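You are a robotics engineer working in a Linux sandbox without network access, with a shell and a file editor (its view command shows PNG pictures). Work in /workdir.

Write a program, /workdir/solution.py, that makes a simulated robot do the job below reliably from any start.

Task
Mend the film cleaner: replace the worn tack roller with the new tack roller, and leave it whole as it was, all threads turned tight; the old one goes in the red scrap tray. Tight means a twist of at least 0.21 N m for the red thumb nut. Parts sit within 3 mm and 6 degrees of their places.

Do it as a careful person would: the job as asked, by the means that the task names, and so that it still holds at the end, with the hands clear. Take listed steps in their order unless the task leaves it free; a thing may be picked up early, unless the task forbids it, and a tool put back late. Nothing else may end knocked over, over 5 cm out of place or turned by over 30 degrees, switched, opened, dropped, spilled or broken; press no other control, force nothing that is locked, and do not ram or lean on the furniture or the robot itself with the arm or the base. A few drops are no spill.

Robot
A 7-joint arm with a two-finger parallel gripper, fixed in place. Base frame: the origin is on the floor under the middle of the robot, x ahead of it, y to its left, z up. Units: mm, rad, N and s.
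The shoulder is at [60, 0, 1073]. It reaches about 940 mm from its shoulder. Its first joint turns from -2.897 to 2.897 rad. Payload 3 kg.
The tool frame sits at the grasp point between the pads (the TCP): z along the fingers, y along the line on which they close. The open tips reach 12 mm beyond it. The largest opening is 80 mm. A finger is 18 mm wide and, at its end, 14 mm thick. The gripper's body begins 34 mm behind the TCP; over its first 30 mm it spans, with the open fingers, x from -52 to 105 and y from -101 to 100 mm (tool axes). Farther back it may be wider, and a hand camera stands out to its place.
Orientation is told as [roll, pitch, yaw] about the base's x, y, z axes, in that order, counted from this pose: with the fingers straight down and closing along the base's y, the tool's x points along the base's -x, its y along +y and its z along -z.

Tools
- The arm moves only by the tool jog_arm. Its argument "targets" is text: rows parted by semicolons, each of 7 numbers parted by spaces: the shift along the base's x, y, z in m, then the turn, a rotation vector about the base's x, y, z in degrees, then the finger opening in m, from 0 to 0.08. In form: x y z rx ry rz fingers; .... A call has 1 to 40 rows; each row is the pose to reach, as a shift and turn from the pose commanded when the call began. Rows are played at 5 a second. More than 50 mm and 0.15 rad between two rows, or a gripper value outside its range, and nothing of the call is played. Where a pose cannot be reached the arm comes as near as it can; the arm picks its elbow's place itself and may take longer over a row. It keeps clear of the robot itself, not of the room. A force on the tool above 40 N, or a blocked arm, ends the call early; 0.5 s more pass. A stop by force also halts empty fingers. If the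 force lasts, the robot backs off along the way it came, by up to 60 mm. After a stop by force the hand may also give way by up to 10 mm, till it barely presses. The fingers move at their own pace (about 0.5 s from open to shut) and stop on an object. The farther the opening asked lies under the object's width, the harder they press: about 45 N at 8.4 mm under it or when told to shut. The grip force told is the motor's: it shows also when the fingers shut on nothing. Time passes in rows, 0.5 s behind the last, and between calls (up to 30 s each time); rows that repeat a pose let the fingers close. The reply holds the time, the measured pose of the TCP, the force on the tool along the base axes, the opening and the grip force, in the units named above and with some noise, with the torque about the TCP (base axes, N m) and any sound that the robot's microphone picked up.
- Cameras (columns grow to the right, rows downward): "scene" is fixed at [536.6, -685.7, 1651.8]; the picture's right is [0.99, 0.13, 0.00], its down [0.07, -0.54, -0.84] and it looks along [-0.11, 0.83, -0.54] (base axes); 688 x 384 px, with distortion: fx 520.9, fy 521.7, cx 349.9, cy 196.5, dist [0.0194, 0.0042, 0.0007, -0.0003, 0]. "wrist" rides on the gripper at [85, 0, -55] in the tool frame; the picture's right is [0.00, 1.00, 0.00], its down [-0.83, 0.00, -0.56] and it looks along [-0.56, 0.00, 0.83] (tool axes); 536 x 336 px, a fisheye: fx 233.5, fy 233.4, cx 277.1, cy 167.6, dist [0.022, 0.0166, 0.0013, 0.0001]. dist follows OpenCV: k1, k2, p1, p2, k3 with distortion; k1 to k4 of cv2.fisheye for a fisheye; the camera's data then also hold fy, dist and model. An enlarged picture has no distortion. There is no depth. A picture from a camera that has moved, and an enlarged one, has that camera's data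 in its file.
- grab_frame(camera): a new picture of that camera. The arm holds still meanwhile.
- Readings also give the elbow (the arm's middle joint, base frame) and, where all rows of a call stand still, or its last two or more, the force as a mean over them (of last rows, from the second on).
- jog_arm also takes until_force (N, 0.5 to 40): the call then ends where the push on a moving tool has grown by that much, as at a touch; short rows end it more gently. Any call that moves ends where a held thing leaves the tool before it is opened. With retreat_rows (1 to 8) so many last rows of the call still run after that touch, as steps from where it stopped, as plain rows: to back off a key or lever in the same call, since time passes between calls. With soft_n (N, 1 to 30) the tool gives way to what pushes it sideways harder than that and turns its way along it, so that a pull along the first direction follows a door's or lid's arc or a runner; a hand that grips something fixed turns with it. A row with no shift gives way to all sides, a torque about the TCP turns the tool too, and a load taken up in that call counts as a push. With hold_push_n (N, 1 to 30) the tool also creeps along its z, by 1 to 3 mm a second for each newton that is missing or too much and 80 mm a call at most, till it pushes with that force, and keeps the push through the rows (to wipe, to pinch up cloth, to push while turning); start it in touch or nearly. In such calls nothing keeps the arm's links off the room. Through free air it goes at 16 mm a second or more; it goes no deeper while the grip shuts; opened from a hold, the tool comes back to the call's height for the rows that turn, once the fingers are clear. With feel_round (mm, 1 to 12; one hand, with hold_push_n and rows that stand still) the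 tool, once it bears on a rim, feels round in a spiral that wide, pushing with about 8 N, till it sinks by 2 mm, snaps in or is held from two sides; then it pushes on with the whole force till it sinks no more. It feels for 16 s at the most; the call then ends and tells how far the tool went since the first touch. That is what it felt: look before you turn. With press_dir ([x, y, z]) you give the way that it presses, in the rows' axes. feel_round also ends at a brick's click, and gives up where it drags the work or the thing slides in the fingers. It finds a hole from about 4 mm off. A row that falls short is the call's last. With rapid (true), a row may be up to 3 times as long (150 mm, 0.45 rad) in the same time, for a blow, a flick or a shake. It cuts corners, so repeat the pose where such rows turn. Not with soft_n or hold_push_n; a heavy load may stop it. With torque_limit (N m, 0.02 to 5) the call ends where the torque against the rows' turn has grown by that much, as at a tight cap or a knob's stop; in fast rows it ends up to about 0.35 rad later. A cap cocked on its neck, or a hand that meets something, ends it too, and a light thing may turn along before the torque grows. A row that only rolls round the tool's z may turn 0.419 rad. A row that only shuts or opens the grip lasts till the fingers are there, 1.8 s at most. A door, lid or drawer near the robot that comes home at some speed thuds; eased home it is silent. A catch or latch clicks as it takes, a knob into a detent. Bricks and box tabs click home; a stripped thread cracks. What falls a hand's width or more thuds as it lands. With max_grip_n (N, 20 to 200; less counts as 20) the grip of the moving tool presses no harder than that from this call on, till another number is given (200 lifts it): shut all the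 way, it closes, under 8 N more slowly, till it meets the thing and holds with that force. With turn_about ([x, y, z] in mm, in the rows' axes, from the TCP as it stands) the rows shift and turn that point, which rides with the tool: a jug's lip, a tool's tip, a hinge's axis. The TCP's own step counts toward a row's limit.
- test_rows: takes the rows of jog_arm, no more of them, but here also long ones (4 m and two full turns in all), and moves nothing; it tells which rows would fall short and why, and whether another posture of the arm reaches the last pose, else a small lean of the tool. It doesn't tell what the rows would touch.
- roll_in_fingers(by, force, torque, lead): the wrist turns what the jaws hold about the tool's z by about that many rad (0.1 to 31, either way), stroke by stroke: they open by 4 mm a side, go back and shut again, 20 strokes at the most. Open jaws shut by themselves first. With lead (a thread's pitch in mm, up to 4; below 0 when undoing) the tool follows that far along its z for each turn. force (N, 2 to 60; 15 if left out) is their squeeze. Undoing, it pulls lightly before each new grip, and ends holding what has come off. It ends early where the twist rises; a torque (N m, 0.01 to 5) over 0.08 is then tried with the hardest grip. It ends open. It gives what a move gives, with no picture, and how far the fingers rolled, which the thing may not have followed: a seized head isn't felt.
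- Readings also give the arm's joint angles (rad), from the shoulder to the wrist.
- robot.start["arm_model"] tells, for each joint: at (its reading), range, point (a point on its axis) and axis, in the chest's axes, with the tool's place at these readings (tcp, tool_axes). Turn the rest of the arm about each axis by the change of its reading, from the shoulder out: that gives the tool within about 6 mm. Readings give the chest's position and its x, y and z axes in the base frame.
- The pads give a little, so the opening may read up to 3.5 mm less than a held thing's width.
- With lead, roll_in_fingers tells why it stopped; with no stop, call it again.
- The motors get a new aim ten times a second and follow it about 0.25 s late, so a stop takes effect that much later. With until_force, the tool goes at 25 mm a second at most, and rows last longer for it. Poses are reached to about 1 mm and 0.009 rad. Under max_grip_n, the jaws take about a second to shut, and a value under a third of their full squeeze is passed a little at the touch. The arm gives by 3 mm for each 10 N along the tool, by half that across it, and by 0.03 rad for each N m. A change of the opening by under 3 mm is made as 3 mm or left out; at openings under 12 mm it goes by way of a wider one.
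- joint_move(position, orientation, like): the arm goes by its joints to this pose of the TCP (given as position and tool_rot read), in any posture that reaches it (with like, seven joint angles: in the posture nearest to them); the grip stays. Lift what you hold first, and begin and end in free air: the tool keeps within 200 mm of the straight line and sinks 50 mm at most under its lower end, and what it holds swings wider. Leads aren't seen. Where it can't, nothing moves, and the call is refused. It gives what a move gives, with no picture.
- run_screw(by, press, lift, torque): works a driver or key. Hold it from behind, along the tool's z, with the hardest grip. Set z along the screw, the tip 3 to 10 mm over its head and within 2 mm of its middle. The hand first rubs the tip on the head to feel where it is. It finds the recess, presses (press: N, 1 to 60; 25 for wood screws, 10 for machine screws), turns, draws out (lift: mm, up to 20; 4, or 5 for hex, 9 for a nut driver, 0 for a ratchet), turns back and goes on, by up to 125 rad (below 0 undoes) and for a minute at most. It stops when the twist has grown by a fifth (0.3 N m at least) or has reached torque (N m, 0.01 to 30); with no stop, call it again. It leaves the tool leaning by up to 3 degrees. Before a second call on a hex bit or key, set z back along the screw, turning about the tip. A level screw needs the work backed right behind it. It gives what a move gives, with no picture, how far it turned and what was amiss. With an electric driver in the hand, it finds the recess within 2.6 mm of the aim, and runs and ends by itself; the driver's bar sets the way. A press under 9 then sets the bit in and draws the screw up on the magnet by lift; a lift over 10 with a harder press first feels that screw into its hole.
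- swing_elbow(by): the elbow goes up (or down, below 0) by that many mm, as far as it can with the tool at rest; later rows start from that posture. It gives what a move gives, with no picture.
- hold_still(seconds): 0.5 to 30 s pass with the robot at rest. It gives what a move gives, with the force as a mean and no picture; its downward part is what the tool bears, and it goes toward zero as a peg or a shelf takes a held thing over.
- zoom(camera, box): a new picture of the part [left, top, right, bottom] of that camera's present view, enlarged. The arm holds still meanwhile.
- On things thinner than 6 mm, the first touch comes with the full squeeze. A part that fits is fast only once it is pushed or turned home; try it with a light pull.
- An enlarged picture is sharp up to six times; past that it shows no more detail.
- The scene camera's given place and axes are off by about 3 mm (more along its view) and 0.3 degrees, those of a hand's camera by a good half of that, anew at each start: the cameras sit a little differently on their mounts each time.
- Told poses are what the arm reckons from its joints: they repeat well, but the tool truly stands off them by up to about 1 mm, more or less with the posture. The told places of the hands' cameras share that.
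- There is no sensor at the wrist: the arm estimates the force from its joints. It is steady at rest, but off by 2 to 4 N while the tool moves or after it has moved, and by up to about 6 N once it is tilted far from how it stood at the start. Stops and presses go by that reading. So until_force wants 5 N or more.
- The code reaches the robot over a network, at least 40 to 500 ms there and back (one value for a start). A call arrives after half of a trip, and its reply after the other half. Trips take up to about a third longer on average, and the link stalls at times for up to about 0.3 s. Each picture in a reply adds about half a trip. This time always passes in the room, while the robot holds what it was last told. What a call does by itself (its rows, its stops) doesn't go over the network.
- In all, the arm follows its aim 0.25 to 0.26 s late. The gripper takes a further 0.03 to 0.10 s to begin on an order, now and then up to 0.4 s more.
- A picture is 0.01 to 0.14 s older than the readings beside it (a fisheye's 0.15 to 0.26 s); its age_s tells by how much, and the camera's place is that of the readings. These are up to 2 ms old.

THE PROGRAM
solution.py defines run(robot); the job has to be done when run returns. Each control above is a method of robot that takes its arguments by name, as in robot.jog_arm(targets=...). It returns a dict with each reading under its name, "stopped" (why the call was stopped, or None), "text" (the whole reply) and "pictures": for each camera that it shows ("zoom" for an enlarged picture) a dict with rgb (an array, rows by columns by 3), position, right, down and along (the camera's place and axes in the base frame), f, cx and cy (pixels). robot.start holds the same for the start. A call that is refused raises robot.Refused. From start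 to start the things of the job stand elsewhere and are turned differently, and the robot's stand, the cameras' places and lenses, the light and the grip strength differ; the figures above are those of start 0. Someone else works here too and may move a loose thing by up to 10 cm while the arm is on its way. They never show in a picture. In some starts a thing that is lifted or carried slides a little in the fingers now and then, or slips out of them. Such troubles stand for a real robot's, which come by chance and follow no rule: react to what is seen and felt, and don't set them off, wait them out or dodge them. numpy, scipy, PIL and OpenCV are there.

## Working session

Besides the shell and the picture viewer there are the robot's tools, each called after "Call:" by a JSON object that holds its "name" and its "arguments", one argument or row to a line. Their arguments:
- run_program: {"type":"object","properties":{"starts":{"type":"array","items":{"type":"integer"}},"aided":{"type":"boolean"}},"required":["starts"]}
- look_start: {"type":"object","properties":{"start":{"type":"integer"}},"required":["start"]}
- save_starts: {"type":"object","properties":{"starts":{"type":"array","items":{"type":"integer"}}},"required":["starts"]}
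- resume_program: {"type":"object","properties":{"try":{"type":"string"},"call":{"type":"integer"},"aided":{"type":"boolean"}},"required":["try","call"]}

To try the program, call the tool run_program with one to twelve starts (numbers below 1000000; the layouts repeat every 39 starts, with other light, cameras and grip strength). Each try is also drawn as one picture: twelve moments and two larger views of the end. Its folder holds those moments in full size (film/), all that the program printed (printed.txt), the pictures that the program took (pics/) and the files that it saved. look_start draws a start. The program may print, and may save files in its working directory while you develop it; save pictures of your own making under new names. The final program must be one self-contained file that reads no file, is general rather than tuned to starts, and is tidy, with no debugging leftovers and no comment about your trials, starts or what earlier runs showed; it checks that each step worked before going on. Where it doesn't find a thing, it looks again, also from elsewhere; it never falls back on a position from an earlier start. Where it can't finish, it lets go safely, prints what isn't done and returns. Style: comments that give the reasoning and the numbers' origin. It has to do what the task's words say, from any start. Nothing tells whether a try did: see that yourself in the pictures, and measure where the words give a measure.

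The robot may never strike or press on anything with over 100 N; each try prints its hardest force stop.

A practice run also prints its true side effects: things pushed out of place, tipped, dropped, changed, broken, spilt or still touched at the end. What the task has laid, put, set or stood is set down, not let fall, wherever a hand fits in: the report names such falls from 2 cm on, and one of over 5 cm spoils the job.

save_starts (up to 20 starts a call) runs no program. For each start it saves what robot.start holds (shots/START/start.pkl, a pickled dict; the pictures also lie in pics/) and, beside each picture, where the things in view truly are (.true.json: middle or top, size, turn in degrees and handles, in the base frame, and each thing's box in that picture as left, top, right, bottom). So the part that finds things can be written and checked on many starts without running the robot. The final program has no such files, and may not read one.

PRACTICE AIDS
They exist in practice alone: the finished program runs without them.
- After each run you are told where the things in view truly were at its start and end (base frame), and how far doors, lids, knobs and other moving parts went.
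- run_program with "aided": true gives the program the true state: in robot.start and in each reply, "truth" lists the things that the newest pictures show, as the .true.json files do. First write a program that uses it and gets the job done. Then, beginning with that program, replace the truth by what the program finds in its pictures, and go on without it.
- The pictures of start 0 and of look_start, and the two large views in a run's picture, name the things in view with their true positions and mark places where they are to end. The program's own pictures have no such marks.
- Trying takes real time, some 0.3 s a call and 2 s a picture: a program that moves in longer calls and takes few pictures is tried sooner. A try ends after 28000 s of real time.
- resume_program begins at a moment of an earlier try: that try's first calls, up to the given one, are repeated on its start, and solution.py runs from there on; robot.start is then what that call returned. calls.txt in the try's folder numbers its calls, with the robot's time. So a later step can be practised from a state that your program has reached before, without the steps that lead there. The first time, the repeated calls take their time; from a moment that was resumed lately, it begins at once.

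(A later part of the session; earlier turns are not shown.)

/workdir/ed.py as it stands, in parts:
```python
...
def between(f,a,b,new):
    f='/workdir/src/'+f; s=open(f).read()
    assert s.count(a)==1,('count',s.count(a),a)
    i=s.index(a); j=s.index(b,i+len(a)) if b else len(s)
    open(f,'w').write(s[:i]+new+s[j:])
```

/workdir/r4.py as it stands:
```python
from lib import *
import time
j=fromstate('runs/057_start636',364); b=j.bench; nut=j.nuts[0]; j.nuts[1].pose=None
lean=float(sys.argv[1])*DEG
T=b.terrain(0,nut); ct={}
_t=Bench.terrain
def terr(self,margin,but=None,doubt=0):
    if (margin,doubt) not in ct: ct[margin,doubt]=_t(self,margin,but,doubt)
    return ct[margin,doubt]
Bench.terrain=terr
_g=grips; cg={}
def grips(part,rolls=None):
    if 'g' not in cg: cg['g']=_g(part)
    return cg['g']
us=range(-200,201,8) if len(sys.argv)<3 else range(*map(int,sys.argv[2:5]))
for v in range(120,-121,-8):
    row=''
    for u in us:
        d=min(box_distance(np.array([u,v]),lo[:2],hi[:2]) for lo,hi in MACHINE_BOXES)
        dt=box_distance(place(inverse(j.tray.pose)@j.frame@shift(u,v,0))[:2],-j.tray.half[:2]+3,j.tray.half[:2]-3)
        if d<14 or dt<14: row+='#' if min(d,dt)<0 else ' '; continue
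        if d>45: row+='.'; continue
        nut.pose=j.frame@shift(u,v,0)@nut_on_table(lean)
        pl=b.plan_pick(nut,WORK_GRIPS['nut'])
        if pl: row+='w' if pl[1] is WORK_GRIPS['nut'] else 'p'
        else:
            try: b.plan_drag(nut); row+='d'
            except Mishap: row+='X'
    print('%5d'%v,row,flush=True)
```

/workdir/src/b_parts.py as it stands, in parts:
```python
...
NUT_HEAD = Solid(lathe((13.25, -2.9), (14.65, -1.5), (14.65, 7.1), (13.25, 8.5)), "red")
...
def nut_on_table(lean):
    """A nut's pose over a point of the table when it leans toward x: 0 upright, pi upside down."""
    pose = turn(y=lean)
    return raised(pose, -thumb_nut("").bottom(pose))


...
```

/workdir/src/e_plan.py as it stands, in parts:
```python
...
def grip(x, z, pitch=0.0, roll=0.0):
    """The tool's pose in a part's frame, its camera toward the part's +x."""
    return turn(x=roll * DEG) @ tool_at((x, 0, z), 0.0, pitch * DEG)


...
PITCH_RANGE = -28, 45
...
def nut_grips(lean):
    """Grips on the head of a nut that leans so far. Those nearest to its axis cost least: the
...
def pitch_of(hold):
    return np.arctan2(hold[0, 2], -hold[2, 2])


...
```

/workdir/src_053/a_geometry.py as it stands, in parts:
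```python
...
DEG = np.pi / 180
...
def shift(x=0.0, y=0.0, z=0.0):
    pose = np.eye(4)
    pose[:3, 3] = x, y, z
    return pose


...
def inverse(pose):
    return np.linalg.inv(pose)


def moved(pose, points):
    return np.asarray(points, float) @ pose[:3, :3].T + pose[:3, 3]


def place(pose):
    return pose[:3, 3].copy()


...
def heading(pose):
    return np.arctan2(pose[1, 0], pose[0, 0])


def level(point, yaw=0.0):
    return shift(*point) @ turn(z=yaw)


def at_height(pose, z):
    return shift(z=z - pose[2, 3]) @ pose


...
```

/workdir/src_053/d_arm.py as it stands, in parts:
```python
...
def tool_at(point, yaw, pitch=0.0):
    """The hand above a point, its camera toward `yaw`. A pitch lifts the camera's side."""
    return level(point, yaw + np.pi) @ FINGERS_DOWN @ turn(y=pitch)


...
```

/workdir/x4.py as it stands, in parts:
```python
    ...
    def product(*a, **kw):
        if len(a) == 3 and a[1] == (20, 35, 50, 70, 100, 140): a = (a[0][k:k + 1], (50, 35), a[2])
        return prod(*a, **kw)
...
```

```bash
cd /workdir; python - <<'E'
from ed import *
between('e_plan.py','def nut_grips(lean):','def pitch_of(','''def nut_grips(lean):
    """Grips on the head of a nut that leans so far. Those nearest to its axis cost least: the
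    hand can then pitch the other way and leave the nut some 70 degrees more upright. The pads
    still hold it 5 mm aside or higher up, which gets them past the machine's lugs."""
    others = []
    for side, pitch, aside, up in itertools.product((1, -1), (*PITCH_RANGE, -15, 0, 15, 30), (0, -5, 5), (0, 5)):
        lying = nut_on_table(side * lean)
        x, _, z = moved(lying, NUT_HEAD.middle)
        hold = inverse(lying) @ grip(x + aside, max(z + 5, 16.5) + up, pitch)
        others.append((20 + abs(pitch_of(hold)) / DEG + 20 * (abs(aside) + up), hold))
    return others


''')
E
sed -i "s/if pl: row+='w' if pl\[1\] is WORK_GRIPS\['nut'\] else 'p'/if pl: row+='w' if pl[1] is WORK_GRIPS['nut'] else 'paub'[min(3,int([c for c,h in cg['g'] if h is pl[1]][0]\/\/100))]/; s/range(120,-121,-8)/range(80,-81,-8)/" r4.py
(python r4.py 0 -200 -140 6 > o1.txt; python r4.py 0 146 200 6 > o1b.txt) 2>&1 & (python r4.py 180 -200 -140 6 > o2.txt;  python r4.py 180 146 200 6 > o2b.txt) 2>&1; wait; paste o1.txt o1b.txt o2.txt o2b.txt
```

```text
Traceback (most recent call last):
  File "/workdir/r4.py", line 25, in <module>
    if pl: row+='w' if pl[1] is WORK_GRIPS['nut'] else 'paub'[min(3,int([c for c,h in cg['g'] if h is pl[1]][0]//100))]
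                                                                                      ~~^^^^^
KeyError: 'g'
Traceback (most recent call last):
  File "/workdir/r4.py", line 25, in <module>
    if pl: row+='w' if pl[1] is WORK_GRIPS['nut'] else 'paub'[min(3,int([c for c,h in cg['g'] if h is pl[1]][0]//100))]
                                                                                      ~~^^^^^
KeyError: 'g'
Traceback (most recent call last):
  File "/workdir/r4.py", line 25, in <module>
    if pl: row+='w' if pl[1] is WORK_GRIPS['nut'] else 'paub'[min(3,int([c for c,h in cg['g'] if h is pl[1]][0]//100))]
                                                                                      ~~^^^^^
KeyError: 'g'
Traceback (most recent call last):
  File "/workdir/r4.py", line 25, in <module>
    if pl: row+='w' if pl[1] is WORK_GRIPS['nut'] else 'paub'[min(3,int([c for c,h in cg['g'] if h is pl[1]][0]//100))]
                                                                                      ~~^^^^^
KeyError: 'g'
```

```bash
cd /workdir; sed -i "s/^us=range/import lib; lib.grips=grips\nus=range/" r4.py
(python r4.py 0 -200 -140 6 > o1.txt; python r4.py 0 146 200 6 > o1b.txt) 2>&1 & (python r4.py 180 -200 -140 6 > o2.txt;  python r4.py 180 146 200 6 > o2b.txt) 2>&1; wait; paste o1.txt o1b.txt o2.txt o2b.txt
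```

```text
   80 ....wpapp 	   80  pau  ###	   80 ....aubaa 	   80  aub  ###
   72 ...wwpppp 	   72  pau  ###	   72 ...aaaaaa 	   72  aub  ###
   64 ...appppp 	   64  pau  ###	   64 ...baaaaa 	   64  aub  ###
   56 ...appppp 	   56  pau  ###	   56 ...baaaaa 	   56  aub  ###
   48 ...pppXXX 	   48  XXX  ###	   48 ...aaaXXX 	   48  XXX  ###
   40 ..ppaXXXX 	   40  XXX  ###	   40 ..aauXXXX 	   40  XXX  ###
   32 .appaXXXX 	   32  XXX  ###	   32 .uaauXXXX 	   32  XXX  ###
   24 .uppaXX   	   24    X  ###	   24 .baauXX   	   24    X  ###
   16 .ppauX    	   16       ###	   16 .aaubX    	   16       ###
    8 appppu  ##	    8 ##    ###	    8 uaaaab  ##	    8 ##    ###
    0 appppu  ##	    0 ##    ###	    0 uaaaab  ##	    0 ##    ###
   -8 appppp  ##	   -8 ##    ###	   -8 uaaaaa  ##	   -8 ##    ###
  -16 .pappp    	  -16       ###	  -16 .auaaa    	  -16       ###
  -24 .puuppX   	  -24    X     	  -24 .abbaaX   	  -24    X     
  -32 .papppXXX 	  -32  XXXX    	  -32 .auaaaXXX 	  -32  XXXX    
  -40 ..wpppXXX 	  -40  XXXXdda.	  -40 ..aaaaXXX 	  -40  XXXXddu.
  -48 ...pppuXX 	  -48  XXXXuu..	  -48 ...aaabXX 	  -48  XXXXbb..
  -56 ...wppppp 	  -56  pauXaa..	  -56 ...aaaaaa 	  -56  aubXuu..
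  -64 ...awpppp 	  -64  paaapa..	  -64 ...baaaaa 	  -64  auuuau..
  -72 ...paaapp 	  -72  aaaaaw..	  -72 ...uuuuaa 	  -72  uuuuua..
  -80 ....pppap 	  -80  pppww...	  -80 ....aaaba 	  -80  aaaaa...
```

```bash
cd /workdir; python - <<'E'
from ed import *
between('e_plan.py','def nut_grips(lean):','def pitch_of(','''def nut_grips(lean):
    """Grips on the head of a nut that leans so far. Those nearest to its axis cost least: the
    hand can then pitch the other way and leave the nut some 70 degrees more upright."""
    others = []
    for side, pitch in itertools.product((1, -1), (*PITCH_RANGE, -15, 0, 15, 30)):
        lying = nut_on_table(side * lean)
        x, _, z = moved(lying, NUT_HEAD.middle)
        hold = inverse(lying) @ grip(x, max(z + 5, 16.5), pitch)
        others.append((20 + abs(pitch_of(hold)) / DEG, hold))
    return others


''')
between('e_plan.py','''        Their tips press on its top, with 10 N''','''        holds = [same @ hold''','''        Their tips press on its top, with 10 N for being 3 mm too deep; the pads hold on it better
        than it does on the table. Short ways toward the robot come first. A bar that stands on
        its edge is tipped flat by this. At a nut the hand may lean, to keep off the posts.
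        """
        flat = level(place(at_height(part.pose, self.frame[2, 3] + part.half[2])), heading(part.pose))
        top = at_height(flat, 2 * part.pose[2, 3] - self.frame[2, 3] - 3)
        pitches = np.multiply((0, -20, -32, 30, 45, 55) if part.kind == "nut" else (0,), DEG)
        tools = [top @ tool_at((end * (part.half[0] - 15), 0, 12 * np.cos(pitch) + 9 * abs(np.sin(pitch))),
                               yaw * DEG, pitch) @ shift(x=aside * (pitch == 0))
                 for pitch in pitches for aside in (0, 7, -7) for end in (0, -0.8, 0.8)
                 for yaw in (90, -90, 60, -60, 120, -120, 30, -30, 150, -150, 0, 180)]
''')
E
sed -i "s/if pl: row+=.*/if pl: row+='p'/; s/try: b.plan_drag(nut); row+='d'/try: t,w=b.plan_drag(nut); row+='dlmnoq'[int(np.arccos(-t[2,2])\/DEG\/10+.3)]/" r4.py
(python r4.py 0 -200 -140 6 > o1.txt; python r4.py 0 146 200 6 > o1b.txt) 2>&1 & (python r4.py 90 -200 -140 6 > o2.txt;  python r4.py 90 146 200 6 > o2b.txt) 2>&1; wait; paste o1.txt o1b.txt o2.txt o2b.txt
```

```text
   80 ....ppppp 	   80  pdd  ###	   80 ....ppppd 	   80  ppd  ###
   72 ...pppppp 	   72  pmm  ###	   72 ...pppppd 	   72  pdd  ###
   64 ...pppppp 	   64  pnX  ###	   64 ...pppppd 	   64  pXX  ###
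   56 ...pppppp 	   56  pnX  ###	   56 ...pppppd 	   56  pXX  ###
   48 ...pppqXX 	   48  XXX  ###	   48 ...ddoqXX 	   48  XXX  ###
   40 ..ppdooqX 	   40  XXX  ###	   40 ..nodooqX 	   40  XoX  ###
   32 .pppnnoqX 	   32  XXX  ###	   32 .ddmnnoqX 	   32  XXX  ###
   24 .pppmnq   	   24    X  ###	   24 .dddmno   	   24    X  ###
   16 .ppoon    	   16       ###	   16 .dddmn    	   16       ###
    8 pppppn  ##	    8 ##    ###	    8 ddddpn  ##	    8 ##    ###
    0 pppppn  ##	    0 ##    ###	    0 ddpppn  ##	    0 ##    ###
   -8 pppppp  ##	   -8 ##    ###	   -8 pppppn  ##	   -8 ##    ###
  -16 .ppppp    	  -16       ###	  -16 .ppppn    	  -16       ###
  -24 .pppppn   	  -24    X     	  -24 .ppppmn   	  -24    o     
  -32 .pppppnqq 	  -32  XXXX    	  -32 .ppppmnnq 	  -32  Xnon    
  -40 ..ppppnnq 	  -40  Xnnmddd.	  -40 ..pppmnno 	  -40  onnmddd.
  -48 ...pppmmq 	  -48  Xmmmdd..	  -48 ...ppmmmn 	  -48  nmmmdd..
  -56 ...pppppp 	  -56  pmmmdd..	  -56 ...pppppd 	  -56  pddddd..
  -64 ...pppppp 	  -64  pdddpp..	  -64 ...pppppd 	  -64  pddddd..
  -72 ...pppppp 	  -72  pppppp..	  -72 ...pppppd 	  -72  pppppp..
  -80 ....ppppp 	  -80  ppppp...	  -80 ....ppppd 	  -80  ppppp...
```

```bash
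cd /workdir && ls && wc -l src/*.py && cat build.sh res.sh && cat t_lost.py
```

```text
a.py
build.sh
dev.py
e1.py
e10.py
e11.py
e12.py
e2.py
e3.py
e4.py
e5.py
e6.py
e7.py
e8.py
e9.py
e_plan_hook.py.txt
ed.py
fix019.pkl
grid.py
layouts.pkl
lg.py
lg2.py
lg3.py
lib.py
m1.py
m10.py
m11.py
m12.py
m13.py
m14.py
m15.py
m16.py
m17.py
m18.py
m19.py
m2.py
m20.py
m21.py
m22.py
m23.py
m24.py
m25.py
m26.py
m3.py
m4.py
m5.py
m6.py
m7.py
m8.py
m9.py
mk.sh
mont.py
n1.py
n2.py
n3.py
n4.py
n5.py
n6.py
n7.py
o1.py
o1.txt
o1b.txt
o2.py
o2.txt
o2b.txt
o3.py
o3a.txt
o3b.txt
o3c.txt
o4.pkl
o4.py
o5.py
ortho.py
p1.py
p10.py
p11.py
p12.py
p2.py
p3.py
p4.py
p5.py
p6.py
p7.py
p8.py
p9.py
pics
q1.py
q10.py
q11.py
q2.py
q3.py
q4.py
q5.py
q6.py
q7.py
q8.py
q9.py
r1.py
r2.py
r3.py
r4.py
res.sh
runs
shots
solution.py
src
src_023
src_028
src_033
src_039
src_047
src_051
src_053
start0
t1.py
t2.py
t3.py
t4.py
t5.py
t6.py
t7.py
t_drop.py
t_drop2.py
t_lost.py
t_mount.py
t_one.py
t_tray.py
t_tray2.py
tab.py
tv.py
x1.py
x2.py
x3.py
x4.py
x5.py
x6.py
x7.py
xr.py
  106 src/a_geometry.py
  123 src/b_parts.py
  302 src/c_vision.py
  207 src/d_arm.py
  311 src/e_plan.py
  743 src/f_job.py
   79 src/z_dev.py
 1871 total
#!/bin/bash
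# build.sh [final | extra files...]
cat src/[a-f]_*.py > solution.py
if [ "$1" != final ]; then cat src/z_dev.py "$@" >> solution.py; fi
python -c "import ast;ast.parse(open('solution.py').read())"
#!/bin/bash
# res.sh runs/NNN_startK CALL STEP : build a solution that goes on from a saved state
python - "$@" <<'P'
import sys,base64,zlib
run,n,step=sys.argv[1],int(sys.argv[2]),int(sys.argv[3])
b=base64.b64encode(zlib.compress(open(f'{run}/state{n:04d}.pkl','rb').read())).decode()
open('xr.py','w').write(f'''
import base64, zlib
def _prep(j):
    d = pickle.loads(zlib.decompress(base64.b64decode("{b}")))
    j.frame = d['frame']; a = j.arm; a.mount = d['mount']; a.opening = d['opening']; a.grasp = d['grasp']; a.shoulder = d['shoulder']; _S['n'] = d['n']
    for p, (pose, seat, lost, s) in zip(j.parts, d['parts']):
        p.pose, p.seat, p.lost_at = pose, seat, lost
        if s is not None: j.seats[p] = s
        if p.name == d['held']: a.held = p
    j.bench = Bench(a, j.frame, j.parts); vars(j.bench).update(d['bench'])
Job.prepare = _prep
_steps = Job.steps
Job.steps = lambda j: _steps(j)[{step}:]
''')
P
shift 3; ./build.sh xr.py "$@"

_prep0 = Job.prepare
def _prep1(j):
    _prep0(j); n = j.nuts[1]; n.seat = None; n.lost_at = j.frame @ shift(160, -100, 170); j.arm.opening = 0
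Job.prepare = _prep1
```

```bash
cd /workdir && cat src/e_plan.py
```

```text
# ======================================================================================
# Planning: where the hand has room, how to grip, where to lay things and how to get there
# ======================================================================================

OPEN_BY = 22.0  # the jaws come down this much wider than the part
LET_GO_BY = 10.0  # and open this much to leave it
SPECK = 60.0  # an obstacle that is guessed to be lower than this may be only a shadow


def grip(x, z, pitch=0.0, roll=0.0):
    """The tool's pose in a part's frame, its camera toward the part's +x."""
    return turn(x=roll * DEG) @ tool_at((x, 0, z), 0.0, pitch * DEG)


# The grips with which the parts go into the machine; the fingertips stay 2.5 mm over the table.
# Bar: 30 mm off its middle, the camera looks straight down through a hole. Roller: pitched,
# the camera clears post and stud while the roller is in the lower seat, and sees a block.
WORK_GRIPS = {"nut": grip(0, 6), "bar": grip(30, 8.5), "roller": grip(3, 0, 13)}


# Near the table the hand can pitch only so far before its camera or its back touches.
PITCH_RANGE = -28, 45


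def grips(part, rolls=(0, -8, 8, -15, 15, -20, 20)):
    """All grips on a part with their costs, the work grip first. The others are for tight or
    far places; 86 mm from its middle a roller is held by a block, so square to that."""
    if part.kind == "roller":
        others = [(20 + abs(x) / 2 + 4 * max(abs(x) - 50, 0) + abs(pitch - 13) / 2 + abs(roll),
                   grip(x, min(abs(roll) / 2, 7.5), pitch, roll))
                  for x in (3, -25, 25, -50, 50, -63, 63, -86, 86) for pitch in (13, 0, 25, -12, 36, -24, 45)
                  for roll in (rolls if abs(x) < 75 else (0,))]
    elif part.kind == "bar":
        others = [(20 + abs(x) / 2 + abs(pitch), grip(x, 8.5 + abs(pitch) / 10, pitch))
                  for x in (0, -30, 30) for pitch in (0, 15, -15, 30)]
    else:
        others = nut_grips(tilt(part.pose))
    body = surface(hand_boxes(0)[4:7])
    others = [(cost, pose) for cost, pose in others if box_distance(moved(pose, body), -part.half, part.half).min() > 3]
    return [(0.0, WORK_GRIPS[part.kind])] + sorted(others, key=lambda entry: entry[0])


def nut_grips(lean):
    """Grips on the head of a nut that leans so far. Those nearest to its axis cost least: the
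    hand can then pitch the other way and leave the nut some 70 degrees more upright."""
    others = []
    for side, pitch in itertools.product((1, -1), (*PITCH_RANGE, -15, 0, 15, 30)):
        lying = nut_on_table(side * lean)
        x, _, z = moved(lying, NUT_HEAD.middle)
        hold = inverse(lying) @ grip(x, max(z + 5, 16.5), pitch)
        others.append((20 + abs(pitch_of(hold)) / DEG, hold))
    return others


def pitch_of(hold):
    return np.arctan2(hold[0, 2], -hold[2, 2])


def likenesses(part, pose):
    """The poses that look the same as this one."""
    return [pose @ turn(z=yaw * DEG) for yaw in range(0, 360, 30 if part.kind == "nut" else 180)]


class Bench:
    """A map of the table in the machine's frame."""

    def __init__(self, arm, frame, parts):
        self.arm, self.frame, self.parts = arm, frame, parts
        self.grid = cells((0, 0), (660, 420))
        self.points = np.dstack([self.grid, np.zeros(self.grid.shape[:2])])
        self.clutter = np.zeros(self.grid.shape[:2])  # heights of what is neither machine nor part
        self.open_table = np.ones(self.grid.shape[:2], bool)
        self.floor = ~self.open_table
        self.failures = np.zeros(self.grid.shape[:2])  # how often laying a part there has not served

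    def machine_screens(self):
        return [(self.frame, low, high) for low, high in MACHINE_BOXES]

    def loose(self, but=None):
        return [part for part in self.parts
                if part.pose is not None and part.seat is None and part not in (but, self.arm.held)]

    def learn(self, views):
        """Whatever is not bare table, machine or a known part is taken for an obstacle."""
        screens = self.machine_screens() + [part.screen() for part in self.loose()]
        top = TopView([view.behind(screens) for view in views], self.frame, self.grid, 0.0)
        # Specks and scratches are smaller than 15 x 15 mm.
        spots, _ = ndimage.label(top.bare() <= 0.5)
        bare = ((spots == 0) | (np.bincount(spots.ravel())[spots] < 25)) & top.seen
        stretches, _ = ndimage.label(ndimage.binary_opening(bare, iterations=3))
        table = stretches == 1 + np.argmax(np.bincount(stretches.ravel(), minlength=2)[1:])
        # The machine stands square to the table; before the front edge there is only floor.
        edge = np.median(np.argmax(table[table.any(axis=1)], axis=1))
        self.floor[:, :int(edge)] = True
        self.open_table = table & ~self.floor
        # Fringes narrower than 15 mm are shade. An obstacle's height is not seen: it is taken
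        # to rise as steeply as the instruction card does, up to the card's 270 mm.
        other = ndimage.binary_opening(top.seen & ~bare & ~self.floor, iterations=2)
        self.clutter = other * np.minimum(270, 15 + 2.5 * CELL * ndimage.distance_transform_edt(other))
        self.clutter[(self.terrain(20, doubt=300) > 0) & (self.clutter < SPECK)] = 0
        # A wall looks much like the table. The job needs no more than 600 mm to each side.
        self.clutter[np.abs(self.grid[..., 0]) > 600] = 500
        self.open_table &= np.abs(self.grid[..., 0]) < 520

    def clear_away(self, part):
        """Where a part has lain flat there is table, though it could not be seen."""
        self.open_table |= (self.distance(part, part.pose) < 15) & (self.terrain(3, part) == 0) & ~self.floor

    def shun(self, part, pose):
        self.failures += self.distance(part, pose) < 10

    def taken(self, part):
        """The cells in which a part is not looked for, because other things there may look like it.

        A red key, a corner of the tray or a drawing on the card may look like a nut.
        """
        taken = self.floor | (self.clutter > 0)
        if part.kind == "nut":
            taken |= ndimage.distance_transform_edt(~self.open_table) * CELL > 40
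        for other in self.loose(part):
            if other.kind == part.kind or (part.kind, other.kind) == ("nut", "tray"):
                taken |= self.distance(other, other.pose) < 5
        return taken

    def distance(self, part, pose):
        """Each cell's distance from what a part covers of the table; below 0 under it."""
        flat = moved(inverse(level(place(pose), heading(pose))) @ self.frame, self.points)[..., :2]
        return box_distance(flat, -part.half[:2], part.half[:2])

    def terrain(self, margin, but=None, doubt=0):
        """Heights over the table of everything on it, widened by a margin. The heights that
        are only guessed are lowered by `doubt`."""
        heights = np.maximum(self.clutter - doubt, 0)
        for low, high in MACHINE_BOXES:
            heights = np.maximum(heights, high[2] * (box_distance(self.grid, low[:2], high[:2]) <= 0))
        for part in self.loose(but):
            distance = self.distance(part, part.pose)
            top = moved(inverse(self.frame) @ part.pose, surface([(-part.half, part.half)], 300))[:, 2].max()
            # The tray's walls take up its outer 4 mm; its floor lies 26 mm under the rim.
            hollow = 26 * (distance < -4) * (part.kind == "tray")
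            heights = np.maximum(heights, (top - hollow) * (distance <= 0))
        size = 2 * int(round(margin / CELL)) + 1
        return cv2.dilate(heights, cv2.getStructuringElement(cv2.MORPH_ELLIPSE, (size, size)))

    def lookup(self, values, points):
        """A map's values at points of the machine's frame."""
        index = np.round((points[..., :2] - self.grid[0, 0]) / CELL).astype(int)
        return values[tuple(np.moveaxis(index.clip(0, np.subtract(values.shape, 1)), -1, 0))]

    def headroom(self, terrain, pose, points):
        """How high the worst of a body's points stays over the terrain, at one pose or at many."""
        points = np.c_[points, np.ones(len(points))] @ np.swapaxes(inverse(self.frame) @ pose, -1, -2)
        return (points[..., 2] - self.lookup(terrain, points)).min(axis=-1)

    def room_test(self, part, opening, margin, doubt=0, least=1.0):
        """A test of tool poses at a part: within reach, and with room for the hand and for the
        wrist, a ball some 100 mm thick that comes low when the hand leans back."""
        arm, hand = self.arm, surface(hand_boxes(opening))
        terrain, wide = self.terrain(margin, part, doubt), self.terrain(30, part, doubt)
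        return lambda tool: (arm.reaches(tool) and arm.twist(tool) < 150 * DEG
                             and self.headroom(terrain, tool, hand) > least
                             and self.headroom(wide, shift(*arm.wrist(tool)), [(0, 0, 0)]) > 40)

    def plan_pick(self, part, wanted):
        """The wanted or else the cheapest way to grip a part where it lies: its pose, the grip
        and the opening; or None.

        If room is short, the jaws open less, and then what may be only a shadow is left out;
        the hand comes down feeling its way anyhow.
        """
        for wider, margin, doubt in ((OPEN_BY, 6, 0), (LET_GO_BY, 3, 0), (LET_GO_BY, 3, SPECK)):
            fits = self.room_test(part, part.width + wider, margin, doubt)
            for _, hold in [(0.0, wanted)] + grips(part):
                poses = [pose for pose in likenesses(part, part.pose) if fits(pose @ hold)]
                if poses:
                    return min(poses, key=lambda pose: self.arm.twist(pose @ hold)), hold, part.width + wider
        return None

    def plan_drag(self, part):
        """How to slide a part to where it can be gripped: the shut fingers' first pose and the way.

        Their tips press on its top, with 10 N for being 3 mm too deep; the pads hold on it better
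        than it does on the table. Short ways toward the robot come first. A bar that stands on
        its edge is tipped flat by this. At a nut the hand may lean, to keep off the posts.
        """
        flat = level(place(at_height(part.pose, self.frame[2, 3] + part.half[2])), heading(part.pose))
        top = at_height(flat, 2 * part.pose[2, 3] - self.frame[2, 3] - 3)
        pitches = np.multiply((0, -20, -32, 30, 45, 55) if part.kind == "nut" else (0,), DEG)
        tools = [top @ tool_at((end * (part.half[0] - 15), 0, 12 * np.cos(pitch) + 9 * abs(np.sin(pitch))),
                               yaw * DEG, pitch) @ shift(x=aside * (pitch == 0))
                 for pitch in pitches for aside in (0, 7, -7) for end in (0, -0.8, 0.8)
                 for yaw in (90, -90, 60, -60, 120, -120, 30, -30, 150, -150, 0, 180)]
        holds = [same @ hold for same in likenesses(part, flat if part.kind == "bar" else part.pose)
                 for _, hold in grips(part)]
        shifts = [shift(*moved(turn(z=aside * DEG), self.arm.inward(top) * far))
                  for far in (25, 45, 70, 100, 140) for aside in (0, -30, 30, -60, 60, -90, 90, -135, 135, 180)]
        for doubt in (0, SPECK, 300):
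            blocked = (self.terrain(3, part, doubt) > 0) | self.floor
            fits = self.room_test(part, part.width + LET_GO_BY, 6, min(doubt, SPECK))
            ways = [way for way in shifts if not blocked[self.distance(part, way @ part.pose) < 5].any()
                    and any(fits(way @ hold) for hold in holds)]
            fits = self.room_test(part, 0, 3, doubt)
            for tool, way in itertools.product(filter(fits, tools), ways):
                if fits(way @ tool):
                    return tool, way
        raise Mishap(f"the hand has no room at the {part.name}")

    def parking_spots(self, part, hold, apart):
        """The bare places so far apart from other parts, as poses on the table, the best first."""
        edge = ndimage.distance_transform_edt(self.open_table) * CELL
        near = np.full(edge.shape, np.inf)
        for other in self.loose(part):
            near = np.minimum(near, self.distance(other, other.pose))
        # More room, also from edges, is better.
        price = 4 * np.maximum(0, 45 - edge) + 2 * np.maximum(0, 70 - near) + 300 * self.failures
        price[(edge < 12) | (near < apart)] = np.inf
        # Close to the robot the arm is cramped; far out, a part that is moved gets out of reach.
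        away = np.linalg.norm(self.grid - moved(inverse(self.frame), self.arm.shoulder)[:2], axis=-1)
        price += 2 * np.maximum(0, 350 - away) + np.maximum(0, away - 700)
        here = moved(inverse(self.frame), place(self.arm.pose))
        spots = self.points[::5, ::5].reshape(-1, 3)
        spots = spots[np.isfinite(self.lookup(price, spots)) & (spots[:, 1] < 150)]
        footprint = surface([(-part.half * (1, 1, 0), part.half * (1, 1, 0))], 12)
        options, twist_now, turning = [], self.arm.split(self.arm.pose)[2], part.kind == "nut"
        for yaw in (0, 180, 90, -90, 45, -45, 135, -135):
            under = spots[:, None] + moved(turn(z=yaw * DEG), footprint)
            costs = self.lookup(price, under).max(axis=1) + np.linalg.norm((spots - here)[:, :2], axis=1) / 3
            # Turning the wrist is slow, and all that while the part would hang high over the table.
            twist = self.arm.split(self.frame @ turn(z=yaw * DEG) @ hold)[2]
            costs += 30 * (yaw % 180 != 0) + 60 * max(abs(twist), 1) + 100 * turning * abs(twist - twist_now)
            costs += 1000 * (spots[:, 1] > 60)  # farther back the card is near
            options += [(cost, yaw, *spot[:2]) for cost, spot in zip(costs, spots) if cost < np.inf]
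        return [self.frame @ level((x, y, 0), yaw * DEG) for _, yaw, x, y in sorted(options)]

    def plan_parking(self, part, hold, next_hold):
        """A place near the part where it can be laid with one grip and taken with the next.

        Parts lie 30 mm apart, for the fingers, unless room is short. The next grip is tested
        with wider margins than in `plan_pick`, so that it still fits when the part lies a little off.
        """
        lying = upright = shift(z=part.half[2])
        if part.kind == "nut":
            lying = nut_on_table(pitch_of(hold) - np.clip(pitch_of(hold), *np.multiply(PITCH_RANGE, DEG)))
        for apart, wider, margin, doubt in ((30, OPEN_BY, 12, 0), (30, LET_GO_BY, 6, 0), (12, LET_GO_BY, 6, SPECK)):
            lays, takes = (self.room_test(part, part.width + wider, margin, doubt, least) for least in (-3, 1.5))
            for spot in self.parking_spots(part, lying @ hold, apart):
                if lays(spot @ lying @ hold) and any(
                        takes(same @ next_hold) for same in likenesses(part, spot @ upright)):
                    return spot @ lying
        raise Mishap(f"there is no free place for the {part.name}")

    def plan_scrapping(self, part, tray, holds):
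        """The cheapest pose for a roller in the tray, and the grip that brings it there.

        A roller that is rolled a little lands on its blocks' edges and settles when it is let
        go. Where the hand does not fit all the way down, up to 12 mm may be missing, at a high cost.
        """
        prices, poses, corners = [], [], surface([(-part.half, part.half)], 300)
        for x, y, skew, roll, yaw in itertools.product((0, -8, 8, -14, 14), (0, -9, 9, -18, 18), (0, -7, 7, -14, 14),
                                                       range(-30, 31, 6), (0, 180)):
            pose = level((x, y, 0), (yaw + skew) * DEG) @ turn(x=roll * DEG)
            if np.all(np.abs(moved(pose, corners)[:, :2]) < TRAY_INSIDE - (4, 5)):
                prices.append(abs(x) + abs(y) / 3 + abs(skew) + 2 * abs(roll))
                poses.append(tray.pose @ raised(pose, TRAY_FLOOR - moved(pose, corners)[:, 2].min()))
        arm, hand, options = self.arm, surface(hand_boxes(part.width + LET_GO_BY), 12), []
        for doubt, risk in ((0, 0), (SPECK, 200), (300, 300)):
            terrain = self.terrain(3, part, doubt)
            for price, hold in holds:
                if options and price + risk > min(options)[0]:
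                    break
                missing = np.maximum(-2 - self.headroom(terrain, np.array(poses) @ hold, hand), 0)
                costs = risk + price + np.array(prices) + 15 * missing
                for k in np.argsort(costs):
                    pose = raised(poses[k], missing[k])
                    if missing[k] < 12 and arm.reaches(pose @ hold) and arm.twist(pose @ hold) < 155 * DEG:
                        options.append((costs[k], len(options), pose, hold))
                        break
        if not options:
            raise Mishap("the hand has no room at the tray")
        return min(options)[2:]

    def route(self, target):
        """Poses that lead to a target in free air: up, across and down.

        It goes across as low as leaves 20 mm of room, so that a part that slips does not fall
        far. Where that is high or out of reach, it goes round by a way nearer to the robot,
        unless that would carry a part out over the floor.
        """
        arm, start = self.arm, self.arm.pose
        body = surface(hand_boxes(max(arm.gap, arm.opening)), 12)
        if arm.held:
            body = np.vstack([body, moved(arm.grasp, surface([(-arm.held.half, arm.held.half)], 12))])
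        terrain, brink, best = self.terrain(18), ndimage.binary_dilation(self.floor, iterations=6), None

        def rows(corners):
            return corners[:1] + [row for a, b in zip(corners, corners[1:]) for row in arm.line(a, b, 20)]

        for pull in (0, 100, 200):
            inward = [shift(*(pull * arm.inward(pose))) @ pose for pose in (start, target)]
            corners = [start, *inward, target] if pull else [start, target]
            height = 20 - min(self.headroom(terrain, row, body) for row in rows([at_height(c, 0) for c in corners]))
            corners = [at_height(corner, max(min(height, self.frame[2, 3] + 400), corner[2, 3])) for corner in corners]
            cost = height + pull / 4 + 1000 * np.mean([not arm.reaches(row) for row in rows(corners)])
            if arm.held:
                track = np.array([place(inverse(self.frame) @ row @ arm.grasp) for row in rows(corners)])
                cost += 300 * self.lookup(brink, track).any()
            if best is None or cost < best[0]:
                best = cost, corners + [target]
        return best[1]
```

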